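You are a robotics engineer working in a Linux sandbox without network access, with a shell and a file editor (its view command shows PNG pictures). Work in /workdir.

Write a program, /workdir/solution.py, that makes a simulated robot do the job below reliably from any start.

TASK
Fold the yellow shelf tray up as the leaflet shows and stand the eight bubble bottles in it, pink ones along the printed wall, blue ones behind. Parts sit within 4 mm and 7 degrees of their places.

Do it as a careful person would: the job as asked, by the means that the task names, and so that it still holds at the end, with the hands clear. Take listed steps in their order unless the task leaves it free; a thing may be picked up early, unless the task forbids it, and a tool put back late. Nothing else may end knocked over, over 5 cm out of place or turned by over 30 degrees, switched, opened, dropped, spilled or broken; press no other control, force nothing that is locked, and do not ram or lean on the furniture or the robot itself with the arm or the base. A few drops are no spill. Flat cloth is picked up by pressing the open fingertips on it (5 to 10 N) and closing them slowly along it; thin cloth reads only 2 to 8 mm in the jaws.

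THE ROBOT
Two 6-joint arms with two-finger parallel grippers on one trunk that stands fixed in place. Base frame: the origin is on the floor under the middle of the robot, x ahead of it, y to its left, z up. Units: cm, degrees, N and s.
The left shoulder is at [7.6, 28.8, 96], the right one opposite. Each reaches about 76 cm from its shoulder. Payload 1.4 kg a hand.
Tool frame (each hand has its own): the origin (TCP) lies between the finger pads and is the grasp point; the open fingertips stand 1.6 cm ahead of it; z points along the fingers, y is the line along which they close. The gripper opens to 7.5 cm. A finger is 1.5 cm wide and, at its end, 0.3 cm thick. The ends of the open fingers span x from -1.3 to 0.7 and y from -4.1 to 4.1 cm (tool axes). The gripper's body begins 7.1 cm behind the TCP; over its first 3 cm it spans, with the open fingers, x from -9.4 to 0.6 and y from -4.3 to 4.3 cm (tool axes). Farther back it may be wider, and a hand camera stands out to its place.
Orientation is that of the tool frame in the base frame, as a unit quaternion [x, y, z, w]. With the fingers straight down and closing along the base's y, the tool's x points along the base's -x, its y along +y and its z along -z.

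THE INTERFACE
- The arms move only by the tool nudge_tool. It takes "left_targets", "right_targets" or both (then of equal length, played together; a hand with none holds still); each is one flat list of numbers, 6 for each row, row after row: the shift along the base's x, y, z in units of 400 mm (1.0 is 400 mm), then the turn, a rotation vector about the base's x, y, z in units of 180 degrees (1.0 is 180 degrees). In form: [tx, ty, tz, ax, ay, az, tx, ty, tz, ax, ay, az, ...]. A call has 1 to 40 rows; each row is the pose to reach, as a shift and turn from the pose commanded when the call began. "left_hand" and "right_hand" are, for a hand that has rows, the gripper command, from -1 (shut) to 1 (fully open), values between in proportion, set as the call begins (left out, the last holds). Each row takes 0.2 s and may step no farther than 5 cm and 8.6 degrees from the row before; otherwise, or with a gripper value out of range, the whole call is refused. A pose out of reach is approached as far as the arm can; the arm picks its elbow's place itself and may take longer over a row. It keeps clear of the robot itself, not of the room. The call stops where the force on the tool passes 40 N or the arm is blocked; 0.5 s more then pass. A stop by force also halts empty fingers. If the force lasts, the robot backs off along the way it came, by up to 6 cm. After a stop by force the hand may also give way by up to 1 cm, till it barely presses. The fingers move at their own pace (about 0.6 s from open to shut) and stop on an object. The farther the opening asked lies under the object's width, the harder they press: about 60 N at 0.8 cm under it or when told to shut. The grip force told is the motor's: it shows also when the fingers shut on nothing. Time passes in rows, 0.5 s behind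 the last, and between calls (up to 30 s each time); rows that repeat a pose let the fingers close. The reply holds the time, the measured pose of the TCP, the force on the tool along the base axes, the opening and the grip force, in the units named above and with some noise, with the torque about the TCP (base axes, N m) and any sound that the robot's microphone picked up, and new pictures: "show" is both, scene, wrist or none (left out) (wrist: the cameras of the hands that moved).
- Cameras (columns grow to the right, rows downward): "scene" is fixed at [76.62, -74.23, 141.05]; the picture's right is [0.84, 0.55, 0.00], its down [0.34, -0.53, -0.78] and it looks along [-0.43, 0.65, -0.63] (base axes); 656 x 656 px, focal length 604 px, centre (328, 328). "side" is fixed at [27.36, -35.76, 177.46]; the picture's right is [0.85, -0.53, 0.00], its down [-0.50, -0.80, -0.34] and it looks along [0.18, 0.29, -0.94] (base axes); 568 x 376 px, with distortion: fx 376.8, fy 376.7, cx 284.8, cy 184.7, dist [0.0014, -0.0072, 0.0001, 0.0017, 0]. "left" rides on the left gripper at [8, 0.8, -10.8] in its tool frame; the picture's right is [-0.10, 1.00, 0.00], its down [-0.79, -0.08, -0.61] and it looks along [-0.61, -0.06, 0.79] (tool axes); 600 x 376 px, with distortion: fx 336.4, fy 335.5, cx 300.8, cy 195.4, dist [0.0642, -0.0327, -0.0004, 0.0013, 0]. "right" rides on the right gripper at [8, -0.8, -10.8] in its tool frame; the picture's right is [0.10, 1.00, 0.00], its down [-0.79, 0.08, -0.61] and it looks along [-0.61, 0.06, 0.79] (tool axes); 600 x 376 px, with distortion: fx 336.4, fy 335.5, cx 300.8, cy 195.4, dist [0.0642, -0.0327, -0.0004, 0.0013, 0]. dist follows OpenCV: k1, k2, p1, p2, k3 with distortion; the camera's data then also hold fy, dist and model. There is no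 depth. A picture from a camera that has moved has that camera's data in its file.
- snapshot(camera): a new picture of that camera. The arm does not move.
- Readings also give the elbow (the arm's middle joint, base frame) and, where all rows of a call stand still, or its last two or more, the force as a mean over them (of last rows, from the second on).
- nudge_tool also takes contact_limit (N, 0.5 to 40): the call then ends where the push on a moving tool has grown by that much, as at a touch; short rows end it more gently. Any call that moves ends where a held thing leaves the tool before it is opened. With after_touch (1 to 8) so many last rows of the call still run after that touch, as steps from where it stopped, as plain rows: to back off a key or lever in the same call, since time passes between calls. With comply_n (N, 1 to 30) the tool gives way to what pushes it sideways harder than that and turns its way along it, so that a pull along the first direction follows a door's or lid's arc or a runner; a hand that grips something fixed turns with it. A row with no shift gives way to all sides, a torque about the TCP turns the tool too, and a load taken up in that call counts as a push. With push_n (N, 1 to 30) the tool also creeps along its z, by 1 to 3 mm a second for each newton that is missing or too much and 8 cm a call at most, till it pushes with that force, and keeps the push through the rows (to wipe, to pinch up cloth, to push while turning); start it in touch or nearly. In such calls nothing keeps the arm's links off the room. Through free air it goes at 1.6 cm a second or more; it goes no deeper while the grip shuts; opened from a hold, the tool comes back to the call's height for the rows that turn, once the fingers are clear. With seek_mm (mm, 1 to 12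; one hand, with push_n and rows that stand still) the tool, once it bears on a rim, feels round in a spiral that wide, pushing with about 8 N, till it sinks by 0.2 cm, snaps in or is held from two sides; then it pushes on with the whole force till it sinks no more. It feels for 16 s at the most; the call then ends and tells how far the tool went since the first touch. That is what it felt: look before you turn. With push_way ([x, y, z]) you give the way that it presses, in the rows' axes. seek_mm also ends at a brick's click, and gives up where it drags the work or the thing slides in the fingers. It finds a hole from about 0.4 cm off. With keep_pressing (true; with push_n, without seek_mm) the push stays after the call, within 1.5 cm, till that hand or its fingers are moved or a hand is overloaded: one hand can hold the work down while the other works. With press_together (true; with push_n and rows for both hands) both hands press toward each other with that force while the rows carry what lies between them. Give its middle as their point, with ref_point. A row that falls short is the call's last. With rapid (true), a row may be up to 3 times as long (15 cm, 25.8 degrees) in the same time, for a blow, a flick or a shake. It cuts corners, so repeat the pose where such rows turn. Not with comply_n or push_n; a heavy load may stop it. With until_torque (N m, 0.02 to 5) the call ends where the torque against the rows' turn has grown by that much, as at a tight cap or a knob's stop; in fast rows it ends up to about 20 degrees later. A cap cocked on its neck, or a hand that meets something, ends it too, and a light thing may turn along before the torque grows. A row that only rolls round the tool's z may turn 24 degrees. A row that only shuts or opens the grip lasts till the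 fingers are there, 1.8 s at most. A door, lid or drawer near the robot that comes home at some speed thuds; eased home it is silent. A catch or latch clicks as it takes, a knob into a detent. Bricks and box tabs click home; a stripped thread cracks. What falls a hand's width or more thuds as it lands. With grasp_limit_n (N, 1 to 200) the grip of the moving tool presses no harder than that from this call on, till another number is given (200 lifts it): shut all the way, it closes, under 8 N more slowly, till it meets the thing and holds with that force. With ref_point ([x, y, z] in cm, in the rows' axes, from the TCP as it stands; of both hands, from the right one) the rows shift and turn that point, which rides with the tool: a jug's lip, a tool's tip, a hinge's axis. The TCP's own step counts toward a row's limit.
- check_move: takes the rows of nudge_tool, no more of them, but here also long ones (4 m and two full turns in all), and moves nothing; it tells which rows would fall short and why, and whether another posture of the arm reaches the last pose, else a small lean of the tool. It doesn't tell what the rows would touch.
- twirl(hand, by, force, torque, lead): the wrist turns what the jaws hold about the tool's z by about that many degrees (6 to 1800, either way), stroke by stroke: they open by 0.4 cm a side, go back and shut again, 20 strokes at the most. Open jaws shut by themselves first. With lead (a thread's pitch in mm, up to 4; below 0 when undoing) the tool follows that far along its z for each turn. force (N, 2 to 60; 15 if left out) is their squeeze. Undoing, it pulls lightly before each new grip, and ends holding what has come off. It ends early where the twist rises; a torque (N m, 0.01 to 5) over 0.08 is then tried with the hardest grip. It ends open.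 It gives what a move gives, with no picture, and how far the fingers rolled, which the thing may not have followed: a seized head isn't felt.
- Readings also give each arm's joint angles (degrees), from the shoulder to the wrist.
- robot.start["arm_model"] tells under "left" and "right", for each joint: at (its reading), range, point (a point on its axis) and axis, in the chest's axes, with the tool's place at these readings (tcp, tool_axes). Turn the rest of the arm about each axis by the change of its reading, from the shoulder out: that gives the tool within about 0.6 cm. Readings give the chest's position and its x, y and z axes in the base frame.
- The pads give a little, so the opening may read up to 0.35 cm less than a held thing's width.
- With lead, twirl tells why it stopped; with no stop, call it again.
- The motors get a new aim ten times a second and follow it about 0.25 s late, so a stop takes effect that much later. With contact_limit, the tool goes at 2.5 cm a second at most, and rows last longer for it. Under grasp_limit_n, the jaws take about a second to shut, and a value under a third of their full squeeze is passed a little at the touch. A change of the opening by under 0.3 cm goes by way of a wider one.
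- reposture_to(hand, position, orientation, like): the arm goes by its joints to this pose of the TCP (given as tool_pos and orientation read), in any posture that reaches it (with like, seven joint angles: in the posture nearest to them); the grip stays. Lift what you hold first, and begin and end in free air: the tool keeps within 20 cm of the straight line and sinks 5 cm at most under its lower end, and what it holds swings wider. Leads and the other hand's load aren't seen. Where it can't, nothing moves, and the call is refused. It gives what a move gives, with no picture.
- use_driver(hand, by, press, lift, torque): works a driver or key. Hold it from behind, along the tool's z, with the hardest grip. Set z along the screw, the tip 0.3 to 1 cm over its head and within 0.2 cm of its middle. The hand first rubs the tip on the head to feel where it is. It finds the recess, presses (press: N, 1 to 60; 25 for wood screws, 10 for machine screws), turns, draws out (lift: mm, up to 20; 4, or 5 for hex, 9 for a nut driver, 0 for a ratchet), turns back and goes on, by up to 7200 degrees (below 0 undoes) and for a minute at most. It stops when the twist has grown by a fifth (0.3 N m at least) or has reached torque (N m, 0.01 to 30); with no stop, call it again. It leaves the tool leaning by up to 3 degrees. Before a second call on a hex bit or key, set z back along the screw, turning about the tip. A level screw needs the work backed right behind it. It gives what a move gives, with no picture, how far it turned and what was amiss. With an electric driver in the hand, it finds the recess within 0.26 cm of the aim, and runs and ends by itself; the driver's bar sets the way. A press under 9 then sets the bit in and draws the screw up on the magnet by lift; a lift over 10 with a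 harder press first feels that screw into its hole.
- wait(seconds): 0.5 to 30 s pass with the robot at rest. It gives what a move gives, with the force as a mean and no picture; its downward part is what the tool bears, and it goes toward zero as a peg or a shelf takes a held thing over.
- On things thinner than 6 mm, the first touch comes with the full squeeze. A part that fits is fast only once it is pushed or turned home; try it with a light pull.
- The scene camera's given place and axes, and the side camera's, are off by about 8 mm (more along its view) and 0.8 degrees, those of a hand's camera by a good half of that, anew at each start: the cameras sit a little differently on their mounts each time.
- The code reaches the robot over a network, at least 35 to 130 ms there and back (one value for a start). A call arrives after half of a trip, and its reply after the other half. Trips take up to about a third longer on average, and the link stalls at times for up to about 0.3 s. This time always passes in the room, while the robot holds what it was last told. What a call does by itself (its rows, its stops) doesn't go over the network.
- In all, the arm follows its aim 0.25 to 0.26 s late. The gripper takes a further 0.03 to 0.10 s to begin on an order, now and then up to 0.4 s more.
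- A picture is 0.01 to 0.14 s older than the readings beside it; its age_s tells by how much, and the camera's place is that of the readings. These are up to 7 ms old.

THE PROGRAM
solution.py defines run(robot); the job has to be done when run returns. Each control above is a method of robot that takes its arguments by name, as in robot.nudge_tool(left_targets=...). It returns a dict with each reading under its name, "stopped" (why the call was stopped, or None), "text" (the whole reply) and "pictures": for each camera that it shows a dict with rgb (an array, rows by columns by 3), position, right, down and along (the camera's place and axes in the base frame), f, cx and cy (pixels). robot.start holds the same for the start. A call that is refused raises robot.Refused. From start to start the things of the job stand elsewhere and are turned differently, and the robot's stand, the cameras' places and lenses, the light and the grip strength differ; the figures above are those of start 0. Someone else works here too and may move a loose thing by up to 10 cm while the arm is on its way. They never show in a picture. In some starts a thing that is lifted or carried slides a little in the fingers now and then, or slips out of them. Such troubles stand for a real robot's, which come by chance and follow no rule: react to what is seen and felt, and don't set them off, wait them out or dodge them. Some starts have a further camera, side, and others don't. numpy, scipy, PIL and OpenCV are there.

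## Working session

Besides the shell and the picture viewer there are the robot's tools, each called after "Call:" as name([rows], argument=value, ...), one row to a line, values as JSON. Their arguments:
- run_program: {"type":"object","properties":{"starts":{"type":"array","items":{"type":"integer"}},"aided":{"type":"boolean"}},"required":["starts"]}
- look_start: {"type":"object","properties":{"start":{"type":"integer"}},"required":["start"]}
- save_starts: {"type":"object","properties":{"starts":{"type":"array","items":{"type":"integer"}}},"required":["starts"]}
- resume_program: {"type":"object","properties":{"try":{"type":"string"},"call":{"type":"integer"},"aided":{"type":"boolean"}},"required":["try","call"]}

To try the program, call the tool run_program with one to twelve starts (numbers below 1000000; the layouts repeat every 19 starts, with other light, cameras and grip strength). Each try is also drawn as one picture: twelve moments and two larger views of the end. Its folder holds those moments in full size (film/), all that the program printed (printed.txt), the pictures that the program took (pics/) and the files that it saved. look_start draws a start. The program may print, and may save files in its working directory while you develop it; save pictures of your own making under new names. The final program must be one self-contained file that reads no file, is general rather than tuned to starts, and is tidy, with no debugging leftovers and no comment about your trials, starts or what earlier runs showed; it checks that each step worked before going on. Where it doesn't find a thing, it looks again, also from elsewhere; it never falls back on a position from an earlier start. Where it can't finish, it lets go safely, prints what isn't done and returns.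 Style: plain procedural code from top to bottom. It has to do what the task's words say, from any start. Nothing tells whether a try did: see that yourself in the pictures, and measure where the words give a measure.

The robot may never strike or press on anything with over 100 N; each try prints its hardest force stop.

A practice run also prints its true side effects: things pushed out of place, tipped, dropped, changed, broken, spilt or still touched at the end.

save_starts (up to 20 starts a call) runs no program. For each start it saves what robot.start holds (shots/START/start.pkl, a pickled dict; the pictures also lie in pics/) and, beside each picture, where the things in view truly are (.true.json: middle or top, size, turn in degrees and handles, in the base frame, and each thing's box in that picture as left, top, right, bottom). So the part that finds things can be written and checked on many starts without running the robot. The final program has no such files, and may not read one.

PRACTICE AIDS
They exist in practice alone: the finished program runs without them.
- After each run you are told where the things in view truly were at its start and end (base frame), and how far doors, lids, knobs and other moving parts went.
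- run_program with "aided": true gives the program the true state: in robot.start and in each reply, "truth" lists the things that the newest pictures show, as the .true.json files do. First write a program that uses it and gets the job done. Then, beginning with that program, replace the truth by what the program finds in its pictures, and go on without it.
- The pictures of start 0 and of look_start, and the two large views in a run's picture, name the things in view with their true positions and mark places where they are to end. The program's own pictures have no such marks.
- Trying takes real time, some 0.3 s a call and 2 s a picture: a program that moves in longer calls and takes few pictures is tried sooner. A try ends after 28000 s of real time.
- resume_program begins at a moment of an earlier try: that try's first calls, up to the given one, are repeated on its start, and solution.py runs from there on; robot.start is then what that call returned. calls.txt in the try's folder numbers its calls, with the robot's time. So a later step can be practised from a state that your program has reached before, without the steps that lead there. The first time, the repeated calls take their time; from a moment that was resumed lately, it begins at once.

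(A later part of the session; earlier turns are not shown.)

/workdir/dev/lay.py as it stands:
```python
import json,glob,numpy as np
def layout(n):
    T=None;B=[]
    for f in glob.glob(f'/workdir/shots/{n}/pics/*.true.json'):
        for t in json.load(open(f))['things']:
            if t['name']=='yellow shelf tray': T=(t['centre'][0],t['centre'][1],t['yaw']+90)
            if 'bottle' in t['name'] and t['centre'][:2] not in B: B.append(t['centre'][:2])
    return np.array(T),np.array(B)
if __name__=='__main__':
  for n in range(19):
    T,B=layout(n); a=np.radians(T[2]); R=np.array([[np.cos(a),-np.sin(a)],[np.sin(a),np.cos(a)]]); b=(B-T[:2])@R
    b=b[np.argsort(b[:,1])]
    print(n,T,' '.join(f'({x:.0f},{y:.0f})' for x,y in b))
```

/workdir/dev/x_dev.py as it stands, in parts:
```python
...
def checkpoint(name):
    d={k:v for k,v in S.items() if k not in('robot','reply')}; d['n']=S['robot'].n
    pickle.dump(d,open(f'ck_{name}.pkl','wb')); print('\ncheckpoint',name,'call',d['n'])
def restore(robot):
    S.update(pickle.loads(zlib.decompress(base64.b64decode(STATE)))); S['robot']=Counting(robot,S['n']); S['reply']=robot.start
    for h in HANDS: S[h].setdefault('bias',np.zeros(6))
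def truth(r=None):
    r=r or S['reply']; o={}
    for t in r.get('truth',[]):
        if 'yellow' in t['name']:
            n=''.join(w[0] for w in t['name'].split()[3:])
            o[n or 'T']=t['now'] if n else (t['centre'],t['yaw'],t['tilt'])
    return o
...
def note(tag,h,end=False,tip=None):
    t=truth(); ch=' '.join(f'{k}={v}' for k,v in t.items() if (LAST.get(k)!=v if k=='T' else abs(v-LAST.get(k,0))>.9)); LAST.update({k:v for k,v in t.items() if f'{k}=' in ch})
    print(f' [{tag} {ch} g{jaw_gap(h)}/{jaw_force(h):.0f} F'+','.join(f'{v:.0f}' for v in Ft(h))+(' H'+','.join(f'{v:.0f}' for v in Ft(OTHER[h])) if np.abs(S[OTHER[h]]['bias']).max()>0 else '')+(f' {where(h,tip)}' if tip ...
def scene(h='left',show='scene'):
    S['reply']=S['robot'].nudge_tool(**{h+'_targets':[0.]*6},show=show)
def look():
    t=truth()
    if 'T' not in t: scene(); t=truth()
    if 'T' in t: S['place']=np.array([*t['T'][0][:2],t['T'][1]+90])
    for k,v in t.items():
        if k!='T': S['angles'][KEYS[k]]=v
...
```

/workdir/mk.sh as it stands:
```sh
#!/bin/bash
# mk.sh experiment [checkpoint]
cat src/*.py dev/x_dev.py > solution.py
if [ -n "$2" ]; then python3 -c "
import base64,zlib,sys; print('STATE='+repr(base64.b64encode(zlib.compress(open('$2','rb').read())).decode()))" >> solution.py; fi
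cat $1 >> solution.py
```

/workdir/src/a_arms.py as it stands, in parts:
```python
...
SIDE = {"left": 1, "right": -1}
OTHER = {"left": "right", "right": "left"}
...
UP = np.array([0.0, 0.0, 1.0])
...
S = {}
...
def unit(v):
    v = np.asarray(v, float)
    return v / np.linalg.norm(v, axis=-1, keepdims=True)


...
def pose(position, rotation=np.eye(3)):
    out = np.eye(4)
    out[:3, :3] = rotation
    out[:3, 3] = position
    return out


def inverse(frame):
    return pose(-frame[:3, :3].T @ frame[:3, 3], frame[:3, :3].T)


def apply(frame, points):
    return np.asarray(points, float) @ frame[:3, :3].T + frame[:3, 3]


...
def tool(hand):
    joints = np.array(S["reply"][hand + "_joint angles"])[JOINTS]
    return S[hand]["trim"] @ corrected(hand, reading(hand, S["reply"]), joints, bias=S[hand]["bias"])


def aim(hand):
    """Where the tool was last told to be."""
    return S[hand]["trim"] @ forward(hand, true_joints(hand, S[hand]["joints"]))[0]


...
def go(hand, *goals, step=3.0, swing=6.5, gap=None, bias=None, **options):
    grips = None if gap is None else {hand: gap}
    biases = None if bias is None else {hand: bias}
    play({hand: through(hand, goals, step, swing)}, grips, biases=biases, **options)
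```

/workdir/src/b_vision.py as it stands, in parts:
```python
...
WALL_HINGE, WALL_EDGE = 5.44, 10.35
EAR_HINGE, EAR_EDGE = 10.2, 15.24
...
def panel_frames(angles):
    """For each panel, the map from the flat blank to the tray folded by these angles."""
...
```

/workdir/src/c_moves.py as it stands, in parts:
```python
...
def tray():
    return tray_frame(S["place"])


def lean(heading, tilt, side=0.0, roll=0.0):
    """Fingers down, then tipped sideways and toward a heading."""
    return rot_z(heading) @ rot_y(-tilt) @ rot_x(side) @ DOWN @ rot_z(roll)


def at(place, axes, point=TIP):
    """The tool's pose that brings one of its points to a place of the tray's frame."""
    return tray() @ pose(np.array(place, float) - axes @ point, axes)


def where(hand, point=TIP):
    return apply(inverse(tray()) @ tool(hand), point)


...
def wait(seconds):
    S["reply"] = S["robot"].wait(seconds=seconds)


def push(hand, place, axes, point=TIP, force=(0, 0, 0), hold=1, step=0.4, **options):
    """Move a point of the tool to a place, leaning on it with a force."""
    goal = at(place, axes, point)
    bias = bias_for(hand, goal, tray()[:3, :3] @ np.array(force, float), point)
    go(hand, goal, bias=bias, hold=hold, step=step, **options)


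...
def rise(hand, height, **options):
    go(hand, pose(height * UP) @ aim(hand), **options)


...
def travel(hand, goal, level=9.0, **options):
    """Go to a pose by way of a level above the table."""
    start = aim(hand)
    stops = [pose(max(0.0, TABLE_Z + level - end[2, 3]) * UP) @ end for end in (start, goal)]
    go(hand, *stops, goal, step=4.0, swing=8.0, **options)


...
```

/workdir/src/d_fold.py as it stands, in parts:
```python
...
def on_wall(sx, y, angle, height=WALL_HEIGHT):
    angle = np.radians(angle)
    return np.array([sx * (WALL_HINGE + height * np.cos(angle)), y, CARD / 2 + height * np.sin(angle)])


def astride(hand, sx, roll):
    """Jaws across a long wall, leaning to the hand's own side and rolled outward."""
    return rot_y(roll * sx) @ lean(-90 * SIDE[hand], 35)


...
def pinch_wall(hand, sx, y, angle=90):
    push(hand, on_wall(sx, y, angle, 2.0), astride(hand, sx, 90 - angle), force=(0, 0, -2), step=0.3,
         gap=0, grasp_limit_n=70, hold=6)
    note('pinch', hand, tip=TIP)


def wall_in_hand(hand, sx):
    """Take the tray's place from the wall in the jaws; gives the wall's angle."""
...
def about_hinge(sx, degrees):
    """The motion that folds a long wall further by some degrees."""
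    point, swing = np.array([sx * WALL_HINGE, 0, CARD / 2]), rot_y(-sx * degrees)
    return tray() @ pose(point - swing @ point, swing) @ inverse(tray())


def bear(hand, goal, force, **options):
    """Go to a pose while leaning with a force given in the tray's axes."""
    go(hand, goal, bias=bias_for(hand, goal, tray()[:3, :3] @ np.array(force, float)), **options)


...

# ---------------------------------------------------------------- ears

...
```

```bash
cd /workdir && cat src/b_vision.py dev/x_dev.py dev/x_common.py dev/e29.py dev/e25.py
```

```text
# ---------------------------------------------------------------- cameras

def camera_pose(picture):
    axes = np.column_stack([picture["right"], picture["down"], picture["along"]])
    return pose(picture["position"], Rotation.from_matrix(axes).as_matrix())


def project(picture, points):
    """Pixels of points given in the camera's frame."""
    depth = np.maximum(points[..., 2], 0.5)
    x, y = np.clip(points[..., 0] / depth, -9, 9), np.clip(points[..., 1] / depth, -9, 9)
    k1, k2, p1, p2, k3 = picture.get("dist", np.zeros(5))
    r = np.minimum(x * x + y * y, 1.4)
    gain = 1 + r * (k1 + r * (k2 + r * k3))
    u = picture["f"] * (x * gain + 2 * p1 * x * y + p2 * (r + 2 * x * x)) + picture["cx"]
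    v = picture.get("fy", picture["f"]) * (y * gain + p1 * (r + 2 * y * y) + 2 * p2 * x * y)
    return np.stack([u, v + picture["cy"]], -1)


def sample(image, pixels, outside=np.nan):
    return ndimage.map_coordinates(image, [pixels[..., 1], pixels[..., 0]], order=1, cval=outside)


def make_view(picture):
    rgb = picture["rgb"].astype(np.float32)
    red, green, blue = rgb[..., 0], rgb[..., 1], rgb[..., 2]
    view = dict(picture, light=rgb.max(2), pose=camera_pose(picture))
    view["yellow"] = 0.8 * np.minimum(red, 1.25 * green) - blue
    view["card"] = (view["yellow"] > 0.27 * view["light"] + 3) & (green > 0.55 * red) & (green < 1.05 * red)
    return view


def hand_view(hand, reply):
    view = make_view(reply["pictures"][hand])
    view.update(hand=hand, read=reading(hand, reply), gap=reply[hand + "_finger_gap"],
                joints=np.array(reply[hand + "_joint angles"])[JOINTS])
    return view


def snap(camera):
    if camera not in HANDS:
        return make_view(S["robot"].snapshot(camera=camera)["pictures"][camera])
    S["reply"] = S["robot"].nudge_tool(**{camera + "_targets": [0.0] * 6}, show="wrist")
    return hand_view(camera, S["reply"])


def hand_camera(view, offsets=None):
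    hand = view["hand"]
    return corrected(hand, view["read"], view["joints"], offsets) @ S[hand]["mount"]


def edge_normals(view, points, tangents, outward):
    """Pixels of edge points given in the camera's frame, with the edges' outward normals."""
    pixels = project(view, points)
    along = project(view, points + 0.02 * tangents) - pixels
    normals = unit(along[:, ::-1] * [1, -1] + 1e-9)
    side = ((project(view, points + 0.02 * outward) - pixels) * normals).sum(1)
    return pixels, normals * np.where(side < 0, -1, 1)[:, None]


def find_steps(image, pixels, normals, reach):
    """The steepest fall of the image along each normal: its offset, and its height."""
    offsets = np.arange(-reach - 2, reach + 2.01, 0.5)
    profile = sample(image, pixels[:, None] + offsets[:, None] * normals[:, None])
    fall = np.nan_to_num(profile[:, :-4] - profile[:, 4:])
    best = np.clip((fall * (1 - 0.3 * np.abs(offsets[2:-2]) / (reach + 1))).argmax(1), 1, fall.shape[1] - 2)
    before, peak, after = (fall[np.arange(len(best)), best + i] for i in (-1, 0, 1))
    fine = np.clip(0.5 * (before - after) / np.minimum(before - 2 * peak + after, -1e-6), -1, 1)
    offset = offsets[best + 2] + 0.5 * fine
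    return offset, np.where(np.abs(offset) <= reach, peak, 0)


FINGER_EDGES = (
    ((0.6, 0.33, 1.3), (0.61, 0.76, -1.12), np.linspace(0.1, 0.85, 8), (0, 1, 0)),
    ((0.61, 0.76, -1.12), (0.63, 2.4, -5.11), np.linspace(0.1, 0.7, 6), (0, 1, 0)),
    ((0.6, 0.0, 1.6), (0.6, 0.2, 1.6), np.linspace(0.4, 0.8, 4), (0.6, 0, 0.8)),
    ((-1.01, 0.0, 1.2), (-4.32, 0.18, -2.5), np.linspace(0.1, 0.9, 6), (0, -1, 0)),
)


def fit_mount(views):
    """The hand camera's pose in the tool's frame, from the outline of the open fingers."""
    nominal = inverse(views[0]["read"]) @ views[0]["pose"]
    points, tangents, outward = [], [], []
    for a, b, shares, normal in FINGER_EDGES:
        a, b = np.array(a), np.array(b)
        for mirror in ([1, 1, 1], [1, -1, 1]):
            points += list((a + shares[:, None] * (b - a) + [0, views[0]["gap"] / 2, 0]) * mirror)
            tangents += [(b - a) * mirror] * len(shares)
            outward += [np.array(normal) * mirror] * len(shares)
    points, tangents, outward = np.array(points), np.array(tangents), np.array(outward)
    dark = -np.minimum(np.max([view["light"] for view in views], 0), 140)

    def mount(x):
        return pose(nominal[:3, 3] + x[:3], from_rotvec(x[3:]) @ nominal[:3, :3])

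    x = np.zeros(6)
    for reach in (30, 18, 10, 5, 3):
        to_camera = inverse(mount(x))
        axes = to_camera[:3, :3].T
        pixels, normals = edge_normals(views[0], apply(to_camera, points), tangents @ axes, outward @ axes)
        offset, height = find_steps(dark, pixels, normals, reach)
        found = pixels + offset[:, None] * normals

        def misfit(x):
            error = ((project(views[0], apply(inverse(mount(x)), points)) - found) * normals).sum(1)
            return np.r_[error[height > 20], x[:3] / 2, x[3:] / (0.002 if reach > 5 else 0.015)]

        x = least_squares(misfit, x, loss="cauchy", f_scale=reach / 4).x
    return mount(x), (np.abs(offset[height > 20]) < 1).sum()


# ---------------------------------------------------------------- the tray's shape

CARD = 0.3
WALL_HINGE, WALL_EDGE = 5.44, 10.35
EAR_HINGE, EAR_EDGE = 10.2, 15.24
END_HINGE, TOP_HINGE, INNER_HINGE, INNER_EDGE = 10.52, 15.43, 16.11, 20.82


def make_panels():
    """Each panel's parent, hinge point, hinge axis and outline on the flat blank."""
    panels = {"floor": (None, None, None, np.array([(1, 1), (-1, 1), (-1, -1), (1, -1)]) * (WALL_HINGE, END_HINGE))}
    for sx in (1, -1):
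        outline = [(WALL_HINGE, -10.3), (WALL_EDGE, -10.3), (WALL_EDGE, 10.3), (WALL_HINGE, 10.3)]
        panels["wall", sx] = ("floor", (sx * WALL_HINGE, 0), (0, -sx, 0), np.array(outline) * (sx, 1))
        for sy in (1, -1):
            outline = [(5.65, EAR_HINGE), (10.15, EAR_HINGE), (9.98, 12.73), (8.55, EAR_EDGE), (6.0, EAR_EDGE), (5.65, 14.9)]
            panels["ear", sx, sy] = (("wall", sx), (0, sy * EAR_HINGE), (sy, 0, 0), np.array(outline) * (sx, sy))
    for sy in (1, -1):
        parent = "floor"
        for name, near, far, near_width, far_width in (
                ("outer", END_HINGE, TOP_HINGE, 5.45, 5.45), ("top", TOP_HINGE, INNER_HINGE, 5.2, 5.2),
                ("inner", INNER_HINGE, INNER_EDGE, 5.18, 4.89)):
            outline = [(-near_width, near), (near_width, near), (far_width, far), (-far_width, far)]
            panels[name, sy] = (parent, (0, sy * near), (sy, 0, 0), np.array(outline) * (1, sy))
            parent = (name, sy)
    return panels


def make_edge_points(panels):
    """Points along all panel edges and slot rims: panel, place, tangent, outward way, is a slot."""
    outlines = [(name, panel[3], False) for name, panel in panels.items()]
    slot = np.array([(1.72, 9.65), (3.99, 9.65), (3.99, 10.1), (1.72, 10.1)])
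    outlines += [("floor", slot * (sx, sy), True) for sx in (1, -1) for sy in (1, -1)]
    rows = []
    for name, outline, is_slot in outlines:
        for a, b in zip(outline, np.roll(outline, -1, 0)):
            tangent = unit(b - a)
            normal = np.array([tangent[1], -tangent[0]])
            normal *= np.sign(normal @ (a - outline.mean(0))) * (-1 if is_slot else 1)
            count = int(np.linalg.norm(b - a) / 0.55 + 0.5)
            for share in (np.arange(count) + 1) / (count + 1):
                point = a + share * (b - a)
                on_tab = name[0] == "inner" and abs(point[1]) > INNER_EDGE - 0.01 and 1.6 < abs(point[0]) < 4.1
                if not on_tab:
                    rows.append([list(panels).index(name), *point, CARD / 2, *tangent, 0, *normal, 0, is_slot])
    rows = np.array(rows)
    return rows[:, 0].astype(int), rows[:, 1:4], rows[:, 4:7], rows[:, 7:10], rows[:, 10] > 0


PANELS = make_panels()
FOLDS = list(PANELS)[1:]
EDGE_PANEL, EDGE_POINT, EDGE_TANGENT, EDGE_OUTWARD, EDGE_IS_SLOT = make_edge_points(PANELS)


def panel_frames(angles):
    """For each panel, the map from the flat blank to the tray folded by these angles."""
    frames = {"floor": np.eye(4)}
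    for name in FOLDS:
        parent, point, axis, _ = PANELS[name]
        point, swing = np.array([*point, CARD / 2]), turn(axis, angles[name])
        frames[name] = frames[parent] @ pose(point - swing @ point, swing)
    return frames


def outlines(angles):
    frames = panel_frames(angles)
    return [apply(frames[name], np.c_[panel[3], np.full(len(panel[3]), CARD / 2)]) for name, panel in PANELS.items()]


def edge_points(angles, chosen=slice(None)):
    frames = np.array(list(panel_frames(angles).values()))[EDGE_PANEL[chosen]]
    points, tangents, outward = (np.einsum("nij,nj->ni", frames[:, :3, :3], v[chosen])
                                 for v in (EDGE_POINT, EDGE_TANGENT, EDGE_OUTWARD))
    return points + frames[:, :3, 3], tangents, outward


def tray_frame(place):
    return pose((place[0], place[1], TABLE_Z), rot_z(place[2]))


def draw_panels(view, to_camera, shapes):
    mask = np.zeros(view["light"].shape, np.uint8)
    shares = np.linspace(0, 1, 6, endpoint=False)[:, None, None]
    for shape in shapes:
        dense = (shape + shares * (np.roll(shape, -1, 0) - shape)).transpose(1, 0, 2).reshape(-1, 3)
        cv2.fillPoly(mask, [np.round(project(view, apply(to_camera, dense)) * 16).astype(np.int32)], 1, shift=4)
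    return mask


def match_outline(view, to_camera, angles, reach):
    """Pair the model's outline with the card's: edge indices, found pixels and normals."""
    points, tangents, outward = edge_points(angles)
    points, axes = apply(to_camera, points), to_camera[:3, :3].T
    pixels, normals = edge_normals(view, points, tangents @ axes, outward @ axes)
    shapes = outlines(angles)
    raised = draw_panels(view, to_camera, shapes[1:]).astype(np.float32)
    whole = np.maximum(raised, draw_panels(view, to_camera, shapes[:1]))
    free = (sample(whole, pixels + 2 * normals) < 0.5) & (sample(whole, pixels + 4 * normals) < 0.5)
    free = np.where(EDGE_IS_SLOT, (sample(raised, pixels) < 0.5) & (reach <= 4), free) & (points[:, 2] > 3)
    offset, height = find_steps(view["yellow"], pixels, normals, reach)
    found = pixels + offset[:, None] * normals
    inside = sample(view["light"], found - 2.5 * normals)
    beyond = sample(view["light"], found + np.where(EDGE_IS_SLOT, 1.5, 3.5)[:, None] * normals)
    on_card = sample(view["card"].astype(np.float32), found - 2.5 * normals) > 0.5
    good = free & on_card & (height > 0.14 * inside) & (beyond > 0.45 * inside)
    return np.flatnonzero(good), found[good], normals[good]


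def outline_misfit(view, to_camera, angles, matches):
    chosen, found, normals = matches
    pixels = project(view, apply(to_camera, edge_points(angles, chosen)[0]))
    return ((pixels - found) * normals).sum(1)


def top_view(view, camera, z, xs, ys):
    """The card mask as seen on a level plane: 1 card, -1 something else, 0 unseen or dark."""
    grid = np.stack([*np.meshgrid(xs, ys), np.full((len(ys), len(xs)), z)], -1)
    points = apply(inverse(camera), grid)
    image = np.where(view["card"], 1.0, np.where(view["light"] > 70, -1.0, 0.0))
    return (sample(image, project(view, points), 0) * (points[..., 2] > 3)).astype(np.float32)


def search_blank(views, cameras):
    """Rough place of the flat blank, and the share of it that the views show."""
    cell, half = 0.5, 48
    xs, ys = np.arange(-10, 100, cell), np.arange(-65, 65, cell)
    votes = np.clip(sum(top_view(v, c, TABLE_Z, xs, ys) for v, c in zip(views, cameras)), -0.5, 1)
    shapes, best = outlines(dict.fromkeys(FOLDS, 0.0)), (-np.inf, None)
    for yaw in np.arange(-90, 90, 1.5):
        stencil = np.zeros((2 * half + 1,) * 2, np.float32)
        for shape in shapes:
            cv2.fillPoly(stencil, [np.round(((shape @ rot_z(yaw).T)[:, :2] / cell + half) * 16).astype(np.int32)], 1, shift=4)
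        rim = cv2.dilate(stencil, np.ones((7, 7))) - stencil
        scores = cv2.matchTemplate(votes, stencil - 0.7 * rim, cv2.TM_CCORR) / stencil.sum()
        _, score, _, (column, row) = cv2.minMaxLoc(scores)
        if score > best[0]:
            best = (score, np.array([xs[column + half], ys[row + half], yaw]))
    return best[1], best[0]


def shifted(camera, x, about):
    """The camera turned by x[3:] about a point and moved by x[:3]."""
    swing = from_rotvec(x[3:6])
    return pose(about - swing @ about + x[:3], swing) @ camera


def fit_camera(view, camera, place, angles, reaches):
    """Correct a camera's pose on the tray as it is believed to lie; also gives the matches."""
    tray, x = tray_frame(place), np.zeros(6)
    for reach in reaches:
        matches = match_outline(view, inverse(shifted(camera, x, tray[:3, 3])) @ tray, angles, reach)

        def misfit(x):
            to_camera = inverse(shifted(camera, x, tray[:3, 3])) @ tray
            return np.r_[outline_misfit(view, to_camera, angles, matches), x[:3] * reach / 8, x[3:] * reach * 4]

        x = least_squares(misfit, x, loss="cauchy", f_scale=reach / 4).x
    return shifted(camera, x, tray[:3, 3]), matches


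def calibrate(sightings):
    """Fit both arms' joint errors and the blank's place to views of the flat blank."""
    flat = dict.fromkeys(FOLDS, 0.0)
    spread = np.array([1.0, 2, 2, 2, 2, 2, 0.6])
    usual = np.array([0, 0, 0, 0, 0, 0, 1.0])

    def misfit(x):
        offsets = dict(zip(HANDS, x[3:].reshape(2, 7)))
        out = [(offsets[hand] - usual) / spread for hand in HANDS]
        for view, in_tray in sightings:
            seen = tray_frame(x) @ in_tray
            model = hand_camera(view, offsets[view["hand"]])
            point = apply(inverse(in_tray), np.zeros(3))
            out += [(apply(model, point) - apply(seen, point)) / 0.12,
                    np.degrees(rotvec(model[:3, :3] @ seen[:3, :3].T)) / 0.3]
        return np.concatenate(out)

    fit = least_squares(misfit, np.r_[S["place"], S["left"]["offsets"], S["right"]["offsets"]], loss="soft_l1", f_scale=2)
    S["place"], S["angles"] = fit.x[:3], flat
    S["left"]["offsets"], S["right"]["offsets"] = fit.x[3:].reshape(2, 7)
    return np.sqrt(np.mean(fit.fun[14:] ** 2))


import pickle, base64, zlib
np.set_printoptions(suppress=True,precision=2,linewidth=200)
class Counting:
    def __init__(s,r,n=0): s.r=r; s.n=n; s.start=r.start; s.Refused=r.Refused
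    def __getattr__(s,k):
        f=getattr(s.r,k)
        def g(*a,**kw):
            s.n+=1; out=f(*a,**kw)
            if out.get('stopped'): print('\n  STOP call',s.n,out['stopped'])
            if 'out of reach' in out['text']: print('\n  SHORT call',s.n,[l for l in out['text'].split('\n') if 'out of reach' in l])
            if 'heard' in out['text']: print('\n  SOUND call',s.n,[l for l in out['text'].split('\n') if 'heard' in l])
            return out
        return g
def checkpoint(name):
    d={k:v for k,v in S.items() if k not in('robot','reply')}; d['n']=S['robot'].n
    pickle.dump(d,open(f'ck_{name}.pkl','wb')); print('\ncheckpoint',name,'call',d['n'])
def restore(robot):
    S.update(pickle.loads(zlib.decompress(base64.b64decode(STATE)))); S['robot']=Counting(robot,S['n']); S['reply']=robot.start
    for h in HANDS: S[h].setdefault('bias',np.zeros(6))
def truth(r=None):
    r=r or S['reply']; o={}
    for t in r.get('truth',[]):
        if 'yellow' in t['name']:
            n=''.join(w[0] for w in t['name'].split()[3:])
            o[n or 'T']=t['now'] if n else (t['centre'],t['yaw'],t['tilt'])
    return o
KEYS={'fw':('wall',-1),'bw':('wall',1),'lfe':('ear',-1,1),'rfe':('ear',-1,-1),'lbe':('ear',1,1),'rbe':('ear',1,-1),'low':('outer',1),'row':('outer',-1),'lwt':('top',1),'rwt':('top',-1),'liw':('inner',1),'riw':('inner',-1)}
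LAST={}
def Ft(h): return np.array(S['reply'][h+'_force'])@tray()[:3,:3]
def note(tag,h,end=False,tip=None):
    t=truth(); ch=' '.join(f'{k}={v}' for k,v in t.items() if (LAST.get(k)!=v if k=='T' else abs(v-LAST.get(k,0))>.9)); LAST.update({k:v for k,v in t.items() if f'{k}=' in ch})
    print(f' [{tag} {ch} g{jaw_gap(h)}/{jaw_force(h):.0f} F'+','.join(f'{v:.0f}' for v in Ft(h))+(' H'+','.join(f'{v:.0f}' for v in Ft(OTHER[h])) if np.abs(S[OTHER[h]]['bias']).max()>0 else '')+(f' {where(h,tip)}' if tip is not None else '')+']',end='\n' if end else '')
def scene(h='left',show='scene'):
    S['reply']=S['robot'].nudge_tool(**{h+'_targets':[0.]*6},show=show)
def look():
    t=truth()
    if 'T' not in t: scene(); t=truth()
    if 'T' in t: S['place']=np.array([*t['T'][0][:2],t['T'][1]+90])
    for k,v in t.items():
        if k!='T': S['angles'][KEYS[k]]=v
def guard(f):
    def run(robot):
        try: f(robot)
        except Trouble as e: print('TROUBLE',e)
    return run

import pickle, base64, zlib
np.set_printoptions(suppress=True,precision=2,linewidth=200)
class Counting:
    def __init__(s,r,n=0): s.r=r; s.n=n; s.start=r.start; s.Refused=r.Refused
    def __getattr__(s,k):
        f=getattr(s.r,k)
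        def g(*a,**kw):
            s.n+=1; out=f(*a,**kw)
            if out.get('stopped'): print('  STOP call',s.n,out['stopped'])
            if 'out of reach' in out['text']: print('  SHORT call',s.n,[l for l in out['text'].split('\n') if 'out of reach' in l])
            if 'sound' in out['text'] or 'heard' in out['text']: print('  SOUND call',s.n,[l for l in out['text'].split('\n') if 'sound' in l or 'heard' in l])
            return out
        return g
def checkpoint(name):
    d={k:v for k,v in S.items() if k not in('robot','reply')}; d['n']=S['robot'].n
    pickle.dump(d,open(f'ck_{name}.pkl','wb')); print('checkpoint',name,'call',d['n'])
def restore(robot):
    S.update(pickle.loads(zlib.decompress(base64.b64decode(STATE)))); S['robot']=Counting(robot,S['n']); S['reply']=robot.start
    for h in HANDS: S[h].setdefault('bias',np.zeros(6))
def T(): return tray_frame(S['place'])
def lean(az,tilt,roll=0,side=0): return rot_z(az)@rot_y(-tilt)@rot_x(side)@DOWN@rot_z(roll)
def at(p,R,tip=TIP):
    return T()@pose(np.array(p,float)-R@tip,R)
def tip_in_tray(h,tip=TIP): return apply(inverse(T())@tool(h),tip)
def truth(r=None):
    r=r or S['reply']; o={}
    for t in r.get('truth',[]):
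        if 'yellow' in t['name']:
            n=''.join(w[0] for w in t['name'].split()[3:])
            o[n or 'T']=t['now'] if n else (t['centre'],t['yaw'],t['tilt'])
    return o
def say(tag,h,tip=TIP):
    r=S['reply']; print(S['robot'].n,tag,h[0],'tip',tip_in_tray(h,tip),'F',(np.array(r[h+'_force'])@T()[:3,:3]).round(0),'g',r[h+'_finger_gap'],r[h+'_grasp_force'],' '.join(f'{k}={v}' for k,v in truth().items() if (abs(v)>.4 if k!='T' else S.get('lastT')!=v)))
    S['lastT']=truth().get('T',S.get('lastT'))
def azim(h,p):
    w=apply(T(),p); return np.degrees(np.arctan2(w[1]-30*SIDE[h],w[0]-6))-S['place'][2]
def park(h): return pose((27,36*SIDE[h],97),rot_y(-15)@DOWN)
def survey(robot):
    S['robot']=Counting(robot); S['reply']=robot.start; load_arms(robot.start)
    V=[make_view(p) for p in robot.start['pictures'].values()]
    S['place'],sc=search_blank(V,[v['pose'] for v in V])
    play({h:through(h,[park(h)],4.5,8) for h in HANDS},{h:7.5 for h in HANDS})
    sight=[]; flat=dict.fromkeys(FOLDS,0.)
    for h in HANDS:
        s=SIDE[h]; views=[]
        for p,da,tilt,roll in [((3,0,17),0,12,0),((2,2*s,9),0,15,-45*s),((0,0,8),0,25,30*s),((0,2*s,16),0,15,0)]:
            az=azim(h,p)
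            while room(h,at(p,lean(az,tilt,roll)))<4: tilt+=3
            go(h,at(p,lean(az,tilt,roll)),step=4.5,swing=8,hold=1); views.append(snap(h))
        go(h,park(h),step=4.5,swing=8)
        S[h]['mount'],n=fit_mount(views); print(h,'mount',S[h]['mount'][:3,3],n)
        for v in views:
            cam=hand_camera(v)
            if v is views[0]: pl,_=search_blank([v],[cam]); cam=T()@inverse(tray_frame(pl))@cam; c0=cam@inverse(hand_camera(v))
            cam,m=fit_camera(v,c0@hand_camera(v),S['place'],flat,(25,15,8,4,3))
            e=outline_misfit(v,inverse(cam)@T(),flat,m); print(len(e),np.median(np.abs(e)).round(2),end='; ')
            sight.append((v,inverse(T())@cam))
    print('rms',calibrate(sight),S['place'],S['left']['offsets'],S['right']['offsets'])
def camtip(h,angles=None):
    v=snap(h); cam,m=fit_camera(v,S[h]['trim']@hand_camera(v),S['place'],angles or S['angles'],(8,4,3))
    t=apply(inverse(T())@cam@inverse(S[h]['mount']),TIP); print('  camtip',h[0],t,'model',tip_in_tray(h),len(m[0])); return t
def check(h,*goals):
    base=S[h]['command']; rows=[]; j=S[h]['joints']
    for g in goals:
        j,miss=solve(h,g,j); row=forward(h,j)[0]
        rows+=[float(v) for v in np.r_[(row[:3,3]-base[:3,3])/40,rotvec(row[:3,:3]@base[:3,:3].T)/np.pi]]
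    return S['robot'].check_move(**{h+'_targets':rows})
def jac(h,q,tip=np.zeros(3)):
    t,P,A=forward(h,true_joints(h,q)); return np.cross(A,apply(t,tip)-P).T/100
def qnow(h):
    q=np.array(S['reply'][h+'_joint angles'])[JOINTS]; return q
KP=np.array([400,420,420,13,12,10.])
def loaded(h,goal,F,tip=TIP):
    q,_=solve(h,goal,S[h]['joints']); dq=np.degrees(jac(h,q,tip).T@(T()[:3,:3]@np.array(F,float))/KP)
    return forward(h,true_joints(h,q+dq))[0]
def lowest(R,gap=0,which=0):
    """lowest corner of the finger ends (tool coords); which=+-1 picks one finger"""
    c=np.array([(x,s*(gap/2+y),1.6) for x in (-.5,.6) for s in ((which,) if which else (1,-1)) for y in (0,.2)])
    return c[np.argmin(c@R[2])]

def about(p,axis,deg):
    W=turn(axis,deg); p=np.array(p,float); return T()@pose(p-W@p,W)@inverse(T())
def scene(h='left'):
    S['reply']=S['robot'].nudge_tool(**{h+'_targets':[0.]*6},show='scene')
def Ft(h): return np.array(S['reply'][h+'_force'])@T()[:3,:3]
def retruth(h='left'):
    t=truth()
    if 'T' not in t: scene(h); t=truth()
    if 'T' in t: S['place']=np.array([*t['T'][0][:2],t['T'][1]+90])
def hold(h,p,R,F=22,gap=0,tip=TIP):
    go(h,at((*p,7),R,tip),at((*p,1.2),R,tip),gap=gap); return go(h,loaded(h,at((*p,.3),R,tip),(0,0,-F),tip),step=.5,hold=1)
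def up(h,dz=7,**k): return go(h,pose((0,0,dz))@aim(h),**k)
MID=np.array([.6,0,1.6])
def cop(h,axis):
    r=S['reply']; F=Ft(h); tq=np.array(r[h+'_torque'])@T()[:3,:3]
    tq=tq-np.cross((inverse(T())@tool(h))[:3,:3]@MID/100,F); return 100*tq@axis/max(F[2],3)
def seat(h,c,R0,axis,d,press,want=(-2.3,.5),mid=-1):
    for i in range(9):
        go(h,loaded(h,at(c,turn(axis,d)@R0,MID),(0,0,-press),MID),step=.4,swing=4,hold=2); x=cop(h,axis)
        if want[0]<x<want[1]: break
        d+=np.clip((x-mid)*.2,-.8,.8)
    return d
def grip(h): return S['reply'][h+'_finger_gap'],S['reply'][h+'_grasp_force']
def check2(paths):
    kw={}
    for h,goals in paths.items():
        base=S[h]['command']; rows=[]; j=S[h]['joints']
        for g in goals:
            j,miss=solve(h,g,j); row=forward(h,j)[0]
            rows+=[float(v) for v in np.r_[(row[:3,3]-base[:3,3])/40,rotvec(row[:3,:3]@base[:3,:3].T)/np.pi]]
        kw[h+'_targets']=rows
    return S['robot'].r.check_move(**kw)

LOG=[]
def log(h):
    r=S['reply']; LOG.append((h,S[h]['joints']+S[h]['bias'],joints_now(h),np.array(r[h+'_force']),np.array(r[h+'_torque'])))
    pickle.dump(LOG,open('log.pkl','wb'))
def load(h,goal,F,tip=TIP):
    q,_=solve(h,inverse(S[h]['trim'])@goal,S[h]['joints']); return np.degrees(jac(h,q,tip).T@(T()[:3,:3]@np.array(F,float))/KP)
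def press(h,R,tip,F,z=None,**k):
    p=tip_in_tray(h,tip)
    if z is not None: p[2]=z
    g=at(p,R,tip); out=go(h,g,bias=load(h,g,F,tip),**k); log(h); return out
def follow(h,g,gain=.7,lead=0,**k):
    b=S[h]['bias']+gain*(S[h]['joints']-joints_now(h)); out=go(h,g,bias=b,**k); log(h); return out
def wait(s): S['reply']=S['robot'].wait(seconds=s)
def hold(h,p,R,F=30,gap=0,tip=TIP):
    go(h,at((*p,9),R,tip),at((*p,1.2),R,tip),gap=gap,grasp_limit_n=200)
    g=at((*p,.2),R,tip); go(h,g,bias=load(h,g,(0,0,-12),tip),step=.4)
    for i in range(2): press(h,R,tip,(0,0,-F),hold=1)
    S['holder']=(h,R,tip,F)
def both(h,g,F,tip,share=.6,**k):
    o,R,t,P=S['holder']; go_=at(tip_in_tray(o,t),R,t)
    return play({h:through(h,[g],.3,3),o:through(o,[go_])},biases={h:load(h,g,F,tip),o:load(o,go_,(-share*F[0],-share*F[1],-P),t)},**k)
def sync(h,goal=None):
    goal=aim(h) if goal is None else goal
    q,_=solve(h,inverse(S[h]['trim'])@goal,S[h]['joints']); c=forward(h,q)[0]
    S['reply']=S['robot'].reposture_to(hand=h,position=[float(v) for v in c[:3,3]],orientation=[float(v) for v in Rotation.from_matrix(c[:3,:3]).as_quat()],like=[float(v) for v in np.insert(q,2,0)])
    S[h].update(command=c,joints=q,bias=np.zeros(6))
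def diff(h):
    r=reading(h,S['reply']); c=S[h]['command']; return (r[:3,3]-c[:3,3]).round(2),np.degrees(rotvec(r[:3,:3]@c[:3,:3].T)).round(1)

def load(h,goal,F,tip=TIP): return bias_for(h,goal,T()[:3,:3]@np.array(F,float),tip)
def press(h,R,tip,F,shift=(0,0,0),hold=1,**k):
    g=at(tip_in_tray(h,tip)+shift,R,tip); go(h,g,bias=load(h,g,F,tip),hold=hold,**k)
def push(h,p,R,tip,F,hold=1,step=.4,**k):
    g=at(p,R,tip); go(h,g,bias=load(h,g,F,tip),hold=hold,step=step,**k)
def hold(h,p,R,F=(0,0,-16),gap=0,tip=TIP):
    go(h,at((*p,9),R,tip),at((*p,1.2),R,tip),gap=gap,grasp_limit_n=200)
    push(h,(*p,.3),R,tip,(0,0,-9)); press(h,R,tip,F)
def guard(f):
    def run(robot):
        try: f(robot)
        except Trouble as e: print('TROUBLE',e)
    return run
@guard
def run(robot):
    restore(robot); scene(); look()
    raise_wall('right',1); checkpoint('walls')
    for h in ('right','left'):
        o=OTHER[h]
        hold_floor(o,(-.5,3*SIDE[o]),lean(0,15,25*SIDE[h]),(0,0,-14))
        for sx in (1,-1): look(); fold_ear(h,sx)
        rise(o,8); travel(h,at((0,14*SIDE[h],14),lean(0,15,-15*SIDE[h]))); checkpoint('ears'+h)
@guard
def run(robot):
    restore(robot); scene()
    raise_wall('right',-1,(38,5,-8)); checkpoint('fw')
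    raise_wall('right',1); checkpoint('walls')
```

```bash
cd /workdir && ls runs/063_start12 runs/063_start12/film | head -60 && tail -30 runs/063_start12/printed.txt && cat dev/mont.py && python3 dev/lay.py | head -70; ls pics | head -50
```

```text
runs/063_start12:
calls.txt
ck_walls.pkl
film
film.png
pics
printed.txt
solution.py

runs/063_start12/film:
00_170s.png
01_172s.png
02_181s.png
03_193s.png
04_204s.png
05_217s.png
06_244s.png
07_257s.png
08_272s.png
09_290s.png
10_306s.png
11_320s.png
 [touch T=([37.8, 5.1, 74.1], -99.0, 0) fw=80.2 g7.22/3 F4,-0,-0 H-4,1,20 [10.36 -6.02 -0.12]] [1 bw=1.0 g7.07/8 F12,2,18 H-4,1,17] [0 bw=2.5 low=1.0 g6.7/7 F10,-1,19 H-4,1,15] [-3 bw=5.7 g6.51/14 F12,1,18 H-4,1,17] [-6 bw=9.4 g6.51/13 F14,1,16 H-5,1,18] [-8 T=([37.7, 5.1, 74.1], -99.0, 0) bw=12.0 g6.47/12 F13,2,15 H-5,1,18] [-10 T=([37.7, 5.1, 74.1], -100.0, 0) bw=14.3 g6.47/11 F14,0,17 H-5,1,18] [-12 bw=16.5 g6.47/9 F13,1,18 H-5,1,18] [-15 T=([37.6, 5.1, 74.1], -100.0, 0) bw=19.5 g6.07/7 F14,2,17 H-5,1,17] [-18 T=([37.6, 5.1, 74.1], -101.0, 0) bw=4.6 g5.51/0 F9,-2,20 H-5,1,18] [rest lfe=-1.3 g7.51/0 F-1,-0,-1 H-4,1,18]
 [touch  g7.25/3 F7,-1,4 H-5,0,19 [10.27 -5.84 -0.15]] [1  g7.07/8 F12,3,16 H-4,1,17] [0 T=([37.5, 5.1, 74.1], -101.0, 0) bw=6.5 g6.7/8 F11,1,17 H-4,1,17] [-3 bw=9.5 g6.51/13 F12,1,17 H-5,0,18] [-6 bw=13.4 g6.51/11 F13,1,18 H-5,0,17] [-8 bw=16.4 g6.47/10 F13,1,17 H-5,1,18] [-10 bw=18.5 g6.1/8 F14,2,16 H-5,1,17] [-12 T=([37.4, 5.1, 74.1], -102.0, 0) bw=20.0 g5.74/8 F14,2,16 H-6,1,18] [-15 T=([37.3, 5.1, 74.1], -102.0, 0) bw=22.2 g5.48/8 F14,2,16 H-5,0,18] [-18 bw=24.5 g5.11/7 F14,2,16 H-5,1,17] [-21 bw=27.4 g5.11/6 F14,0,19 H-5,1,17] [rest T=([37.2, 5.1, 74.1], -102.0, 0) bw=12.2 g7.47/0 F1,2,-2 H-5,0,18]
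 [touch  g7.22/2 F7,1,2 H-4,1,19 [10.07 -5.83 -0.09]] [28 T=([37.2, 5.1, 74.1], -103.0, 0) bw=26.1 g7.25/5 F12,-1,0 H-6,1,19] [36 bw=32.9 rfe=-1.2 g7.25/5 F12,-2,0 H-6,1,20] [44 bw=41.5 g7.25/5 F11,-3,1 H-5,1,18] [49 T=([37.1, 5.1, 74.1], -103.0, 0) bw=44.9 g7.25/5 F12,-3,2 H-5,1,19] [52  g7.25/4 F11,-3,4 H-6,1,19] [55 bw=49.8 g7.25/5 F11,-3,4 H-4,1,18] [58 bw=53.2 g7.25/5 F11,-3,5 H-6,0,18] [61 bw=54.4 g7.25/4 F11,-4,5 H-6,1,19] [64 bw=56.4 g7.25/5 F12,-5,6 H-6,2,18] [67 bw=57.7 g7.25/5 F10,-5,7 H-5,1,18] [70  g7.25/5 F11,-4,6 H-6,0,19] [84 bw=80.5 g7.22/3 F5,-0,1 H-6,1,19] [back bw=71.3 g7.18/1 F2,0,-0 H-4,2,17] [pinch bw=89.3 g0.18/58 F-3,-3,9 H-5,1,18 [ 5.2  -5.82  2.28]]in hand 89.60887763907814 [ 36.94   5.15 -11.97] [ 5.44 -5.82  2.28] ([37.1, 5.1, 74.1], -103.0, 0)
 [105 T=([37.2, 5.1, 74.1], -103.0, 0) bw=104.0 g0.18/58 F-1,-2,13 H-0,0,-0] [120 T=([37.2, 5.2, 74.1], -103.0, 0) bw=119.5 g0.18/58 F-3,-4,15 H-0,0,-0] [130 T=([37.3, 5.2, 74.1], -104.0, 0) bw=129.6 g0.18/58 F-4,-4,14 H-1,-1,-1] [138 T=([37.4, 5.3, 74.1], -104.0, 0) rbe=-2.1 bw=137.7 g0.18/58 F-5,-2,15 H-0,-1,-1] [bent T=([37.8, 5.4, 74.1], -104.0, 0) rbe=-1.2 bw=81.6 lbe=-1.2 g3.0/0 F0,0,0 H-0,-0,-0]

checkpoint walls call 158
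 [90 rbe=72.7 bw=84.1 g0.0/44 F-1,-3,-0 H1,-1,13 [  2.92 -10.92   2.28]] [120 rbe=93.8 bw=80.9 g0.0/44 F-2,-3,2 H-0,-2,13 [ 2.79 -9.62  2.37]] [140 rbe=122.3 bw=78.9 g0.0/44 F-2,-2,1 H0,-0,12 [ 3.07 -8.54  2.33]] [held rbe=123.3 g0.0/44 F-1,-2,1 H1,-0,13] [rest rbe=72.1 g0.0/45 F-1,0,-1 H2,0,13]

  SHORT call 169 ["right hand out of reach, approached as far as the arm can: row 7 (row 7: the arm would meet the robot's body; short by 2.3 cm and 0.0 degrees)"]
TROUBLE a pose was out of reach
import sys,cv2,glob,os,numpy as np
if os.path.exists('/workdir/pics/a.png'): os.remove('/workdir/pics/a.png')
# mont.py scale cols file[:x,y,w,h] ...
sc=float(sys.argv[1]); cols=int(sys.argv[2]); ims=[]
for f,c in [(f,a.split(':')[1:]) for a in sys.argv[3:] for f in sorted(glob.glob(a.split(':')[0]))]:
    im=cv2.imread(f)
    if c: x,y,w,h=map(int,c[0].split(',')); im=im[y:y+h,x:x+w]
    k=sc*(float(c[1]) if len(c)>1 else 1)
    im=cv2.resize((255*(im/255.)**.75).astype('u1'),None,fx=k,fy=k,interpolation=cv2.INTER_CUBIC if k>1 else cv2.INTER_AREA)
    cv2.putText(im,f.split('/')[-1][:-4],(3,14),0,.5,(0,255,0),1); ims.append(im)
H=max(i.shape[0] for i in ims); W=max(i.shape[1] for i in ims)
ims=[np.pad(i,((0,H-i.shape[0]),(0,W-i.shape[1]),(0,0))) for i in ims]
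while len(ims)%cols: ims.append(ims[0]*0)
cv2.imwrite('/workdir/pics/a.png',np.vstack([np.hstack(ims[i:i+cols]) for i in range(0,len(ims),cols)]))
0 [ 44.   -1.8 -18. ] (4,-37) (27,-34) (8,-27) (21,-22) (-2,25) (-11,25) (11,28) (-11,34)
1 [ 44.5  -2.1 -19. ] (12,-40) (4,-35) (13,-29) (25,-25) (-14,16) (0,30) (-15,32) (8,37)
2 [ 36.9   9.8 -11. ] (-2,-45) (5,-42) (-2,-34) (12,-29) (-15,14) (8,19) (1,31) (-17,35)
3 [48.2 -2.2 13. ] (-4,-48) (-15,-40) (-18,-32) (4,-27) (-8,19) (23,26) (1,27) (-2,36)
4 [48.9  7.8 25. ] (-23,-40) (-9,-40) (-10,-29) (-20,-21) (18,16) (25,22) (1,31) (10,41)
5 [31.8  4.7 -9. ] (-2,-47) (25,-39) (2,-36) (9,-32) (-13,12) (7,27) (-7,27) (10,36)
6 [41.6 -8.6 -4. ] (-7,-36) (5,-35) (7,-25) (-9,-22) (-1,32) (-10,32) (13,34) (-13,40)
7 [37.9 13.  24. ] (-8,-47) (-25,-33) (-6,-31) (-17,-26) (20,23) (-1,25) (5,30) (13,37)
8 [46.4  6.6 31. ] (-21,-39) (-29,-34) (-11,-27) (-28,-17) (16,10) (13,22) (1,28) (13,36)
9 [48.9  0.3 14. ] (-10,-36) (-17,-34) (6,-30) (-13,-21) (20,30) (-6,31) (-1,38) (24,38)
10 [49.1  4.1  4. ] (4,-49) (-16,-45) (1,-37) (-10,-35) (7,18) (-11,22) (-8,31) (15,37)
11 [ 43.7  -1.5 -15. ] (6,-45) (-3,-35) (23,-34) (20,-23) (-16,17) (-8,22) (-20,27) (-7,29)
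12 [41.3  5.9 -6. ] (-0,-44) (20,-35) (6,-31) (-5,-29) (-6,26) (-14,30) (-13,37) (11,41)
13 [36.8  2.6 -7. ] (-1,-40) (-9,-35) (7,-34) (-10,-26) (-18,24) (-9,24) (4,29) (-17,38)
14 [36.7  7.4 12. ] (-14,-38) (7,-28) (-8,-28) (-16,-25) (19,19) (2,27) (-2,35) (25,37)
15 [50.7 -2.4 -7. ] (-9,-45) (8,-40) (-10,-32) (6,-29) (-18,21) (-1,26) (9,30) (-15,33)
16 [ 36.7  -2.9 -24. ] (13,-39) (20,-36) (8,-28) (18,-22) (-16,23) (2,23) (-12,31) (-20,36)
17 [ 51.9 -10.3   1. ] (-6,-42) (10,-37) (-11,-28) (-3,-28) (9,24) (-9,30) (-7,37) (-13,42)
18 [ 37.7 -10.1  21. ] (-21,-38) (-5,-31) (10,-29) (-13,-27) (21,21) (11,28) (25,34) (10,39)
a.png
all1.png
all2.png
b.png
s0_left.png
s0_right.png
s0_scene.png
s0_side.png
```

```bash
cd /workdir && ls runs/063_start12/film/ && python3 dev/mont.py 0.75 2 runs/063_start12/film/11* start0/pics/000_scene.png
```

```text
00_170s.png
01_172s.png
02_181s.png
03_193s.png
04_204s.png
05_217s.png
06_244s.png
07_257s.png
08_272s.png
09_290s.png
10_306s.png
11_320s.png
```

View /workdir/pics/a.png

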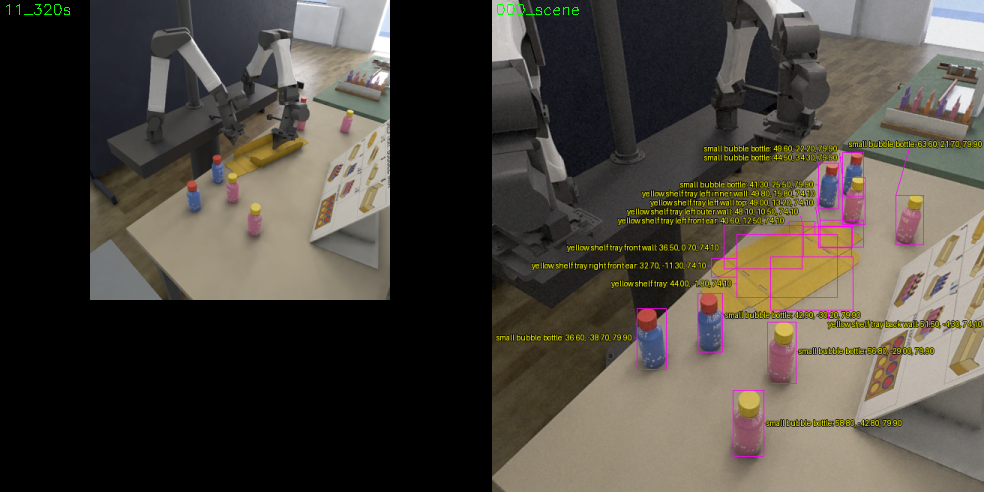

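```bash
cd /workdir && python3 - <<'E'
s=open('src/d_fold.py').read()
i=s.index('# ---------------------------------------------------------------- ears')
s=s[:i]+'''# ---------------------------------------------------------------- holding the tray by its front wall

def take_wall(hand, y=None):
    y = 4.0 * SIDE[hand] if y is None else y
    angle = S["angles"]["wall", -1]
    axes = astride(hand, -1, 90 - angle)
    travel(hand, at(on_wall(-1, y, angle, 6.5), axes), gap=4.5, grasp_limit_n=200)
    push(hand, on_wall(-1, y, angle, 2.0), axes, step=1.0)
    pinch_wall(hand, -1, y, angle)
    angle = wall_in_hand(hand, -1)
    S["grasp"] = inverse(tray()) @ about_hinge(-1, 90 - angle) @ tool(hand)
    set_tray(hand)


def set_tray(hand, angle=90, lift=0.0, force=8):
    """Hold the tray at its place, on the table or above it."""
    goal = pose(lift * UP) @ about_hinge(-1, angle - 90) @ tray() @ S["grasp"]
    bear(hand, goal, (0, 0, 0 if lift else -force), step=1.2, swing=3, hold=1)
    S["angles"]["wall", -1] = angle


def drop_wall(hand):
    set_tray(hand, 86, force=1)
    go(hand, aim(hand), gap=3.5, hold=2)
    rise(hand, 7)


def stand_by(hand):
    travel(hand, at((0, 15 * SIDE[hand], 15), lean(0, 15, -15 * SIDE[hand])))


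# ---------------------------------------------------------------- ears

def on_ear(sx, sy, angle):
    """Where the fingertip stands to hold an ear at an angle, and the way it pushes."""
    frame = panel_frames({**S["angles"], ("ear", sx, sy): angle})["ear", sx, sy]
    way = unit(frame[:3, 2] * [1, 1, 0])
    touch = apply(frame, (sx * (WALL_HINGE + 4.0), sy * (EAR_HINGE + 3.2), 0))
    middle = touch - way * (1.0 * abs(way[0]) + 0.3 * abs(way[1]))
    return np.array([middle[0], middle[1] - sy * 0.4, touch[2] - 2.4]), way


def fold_ear(hand, sx, goal=145):
    sy, axes, point = SIDE[hand], lean(0, 15, -10 * SIDE[hand]), np.array([0.05, 0, 1.6])
    angles = np.arange(-30, 181, 5)
    places = np.array([on_ear(sx, sy, angle)[0] for angle in angles])
    travel(hand, at(places[0], axes, point), level=9, gap=0, grasp_limit_n=200)
    go(hand, *[at(place, axes, point) for place in places[2:26:2]], step=1.0)
    target = 100
    for _ in range(9):
        angle = angles[np.linalg.norm(places[:, :2] - where(hand, point)[:2], axis=1).argmin()]
        note(angle, hand, tip=point)
        if angle >= goal:
            break
        target = min(target + 18, goal + 50, angle + 50)
        place, way = on_ear(sx, sy, min(target, goal + 5))
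        push(hand, place, axes, point, way * (2 + max(0, target - goal) / 12), step=0.5)
    wait(7)
    note('held', hand)
    go(hand, *[at(on_ear(sx, sy, angle)[0], axes, point) for angle in (120, 100, 70)], step=0.8, hold=1)
    rise(hand, 6)
    note('rest', hand, True)
'''
open('src/d_fold.py','w').write(s)
E
cat > dev/e30.py <<'E'
@guard
def run(robot):
    restore(robot); scene(); look()
    stand_by('right'); take_wall('left'); print(S['place'],truth().get('T'))
    S['place']=np.array([43,0,0.]); set_tray('left',force=3); set_tray('left'); 
    for h in ('right','left'):
        o=OTHER[h]
        if h=='left': stand_by(o); drop_wall(h); stand_by(h); look(); take_wall(o)
        wall_in_hand(o,-1); print(S['place'],truth().get('T'))
        for sx in (1,-1): look(); fold_ear(h,sx)
        stand_by(h); checkpoint('ears'+h)
E
./mk.sh dev/e30.py runs/063_start12/ck_walls.pkl
```

```text
(no output)
```

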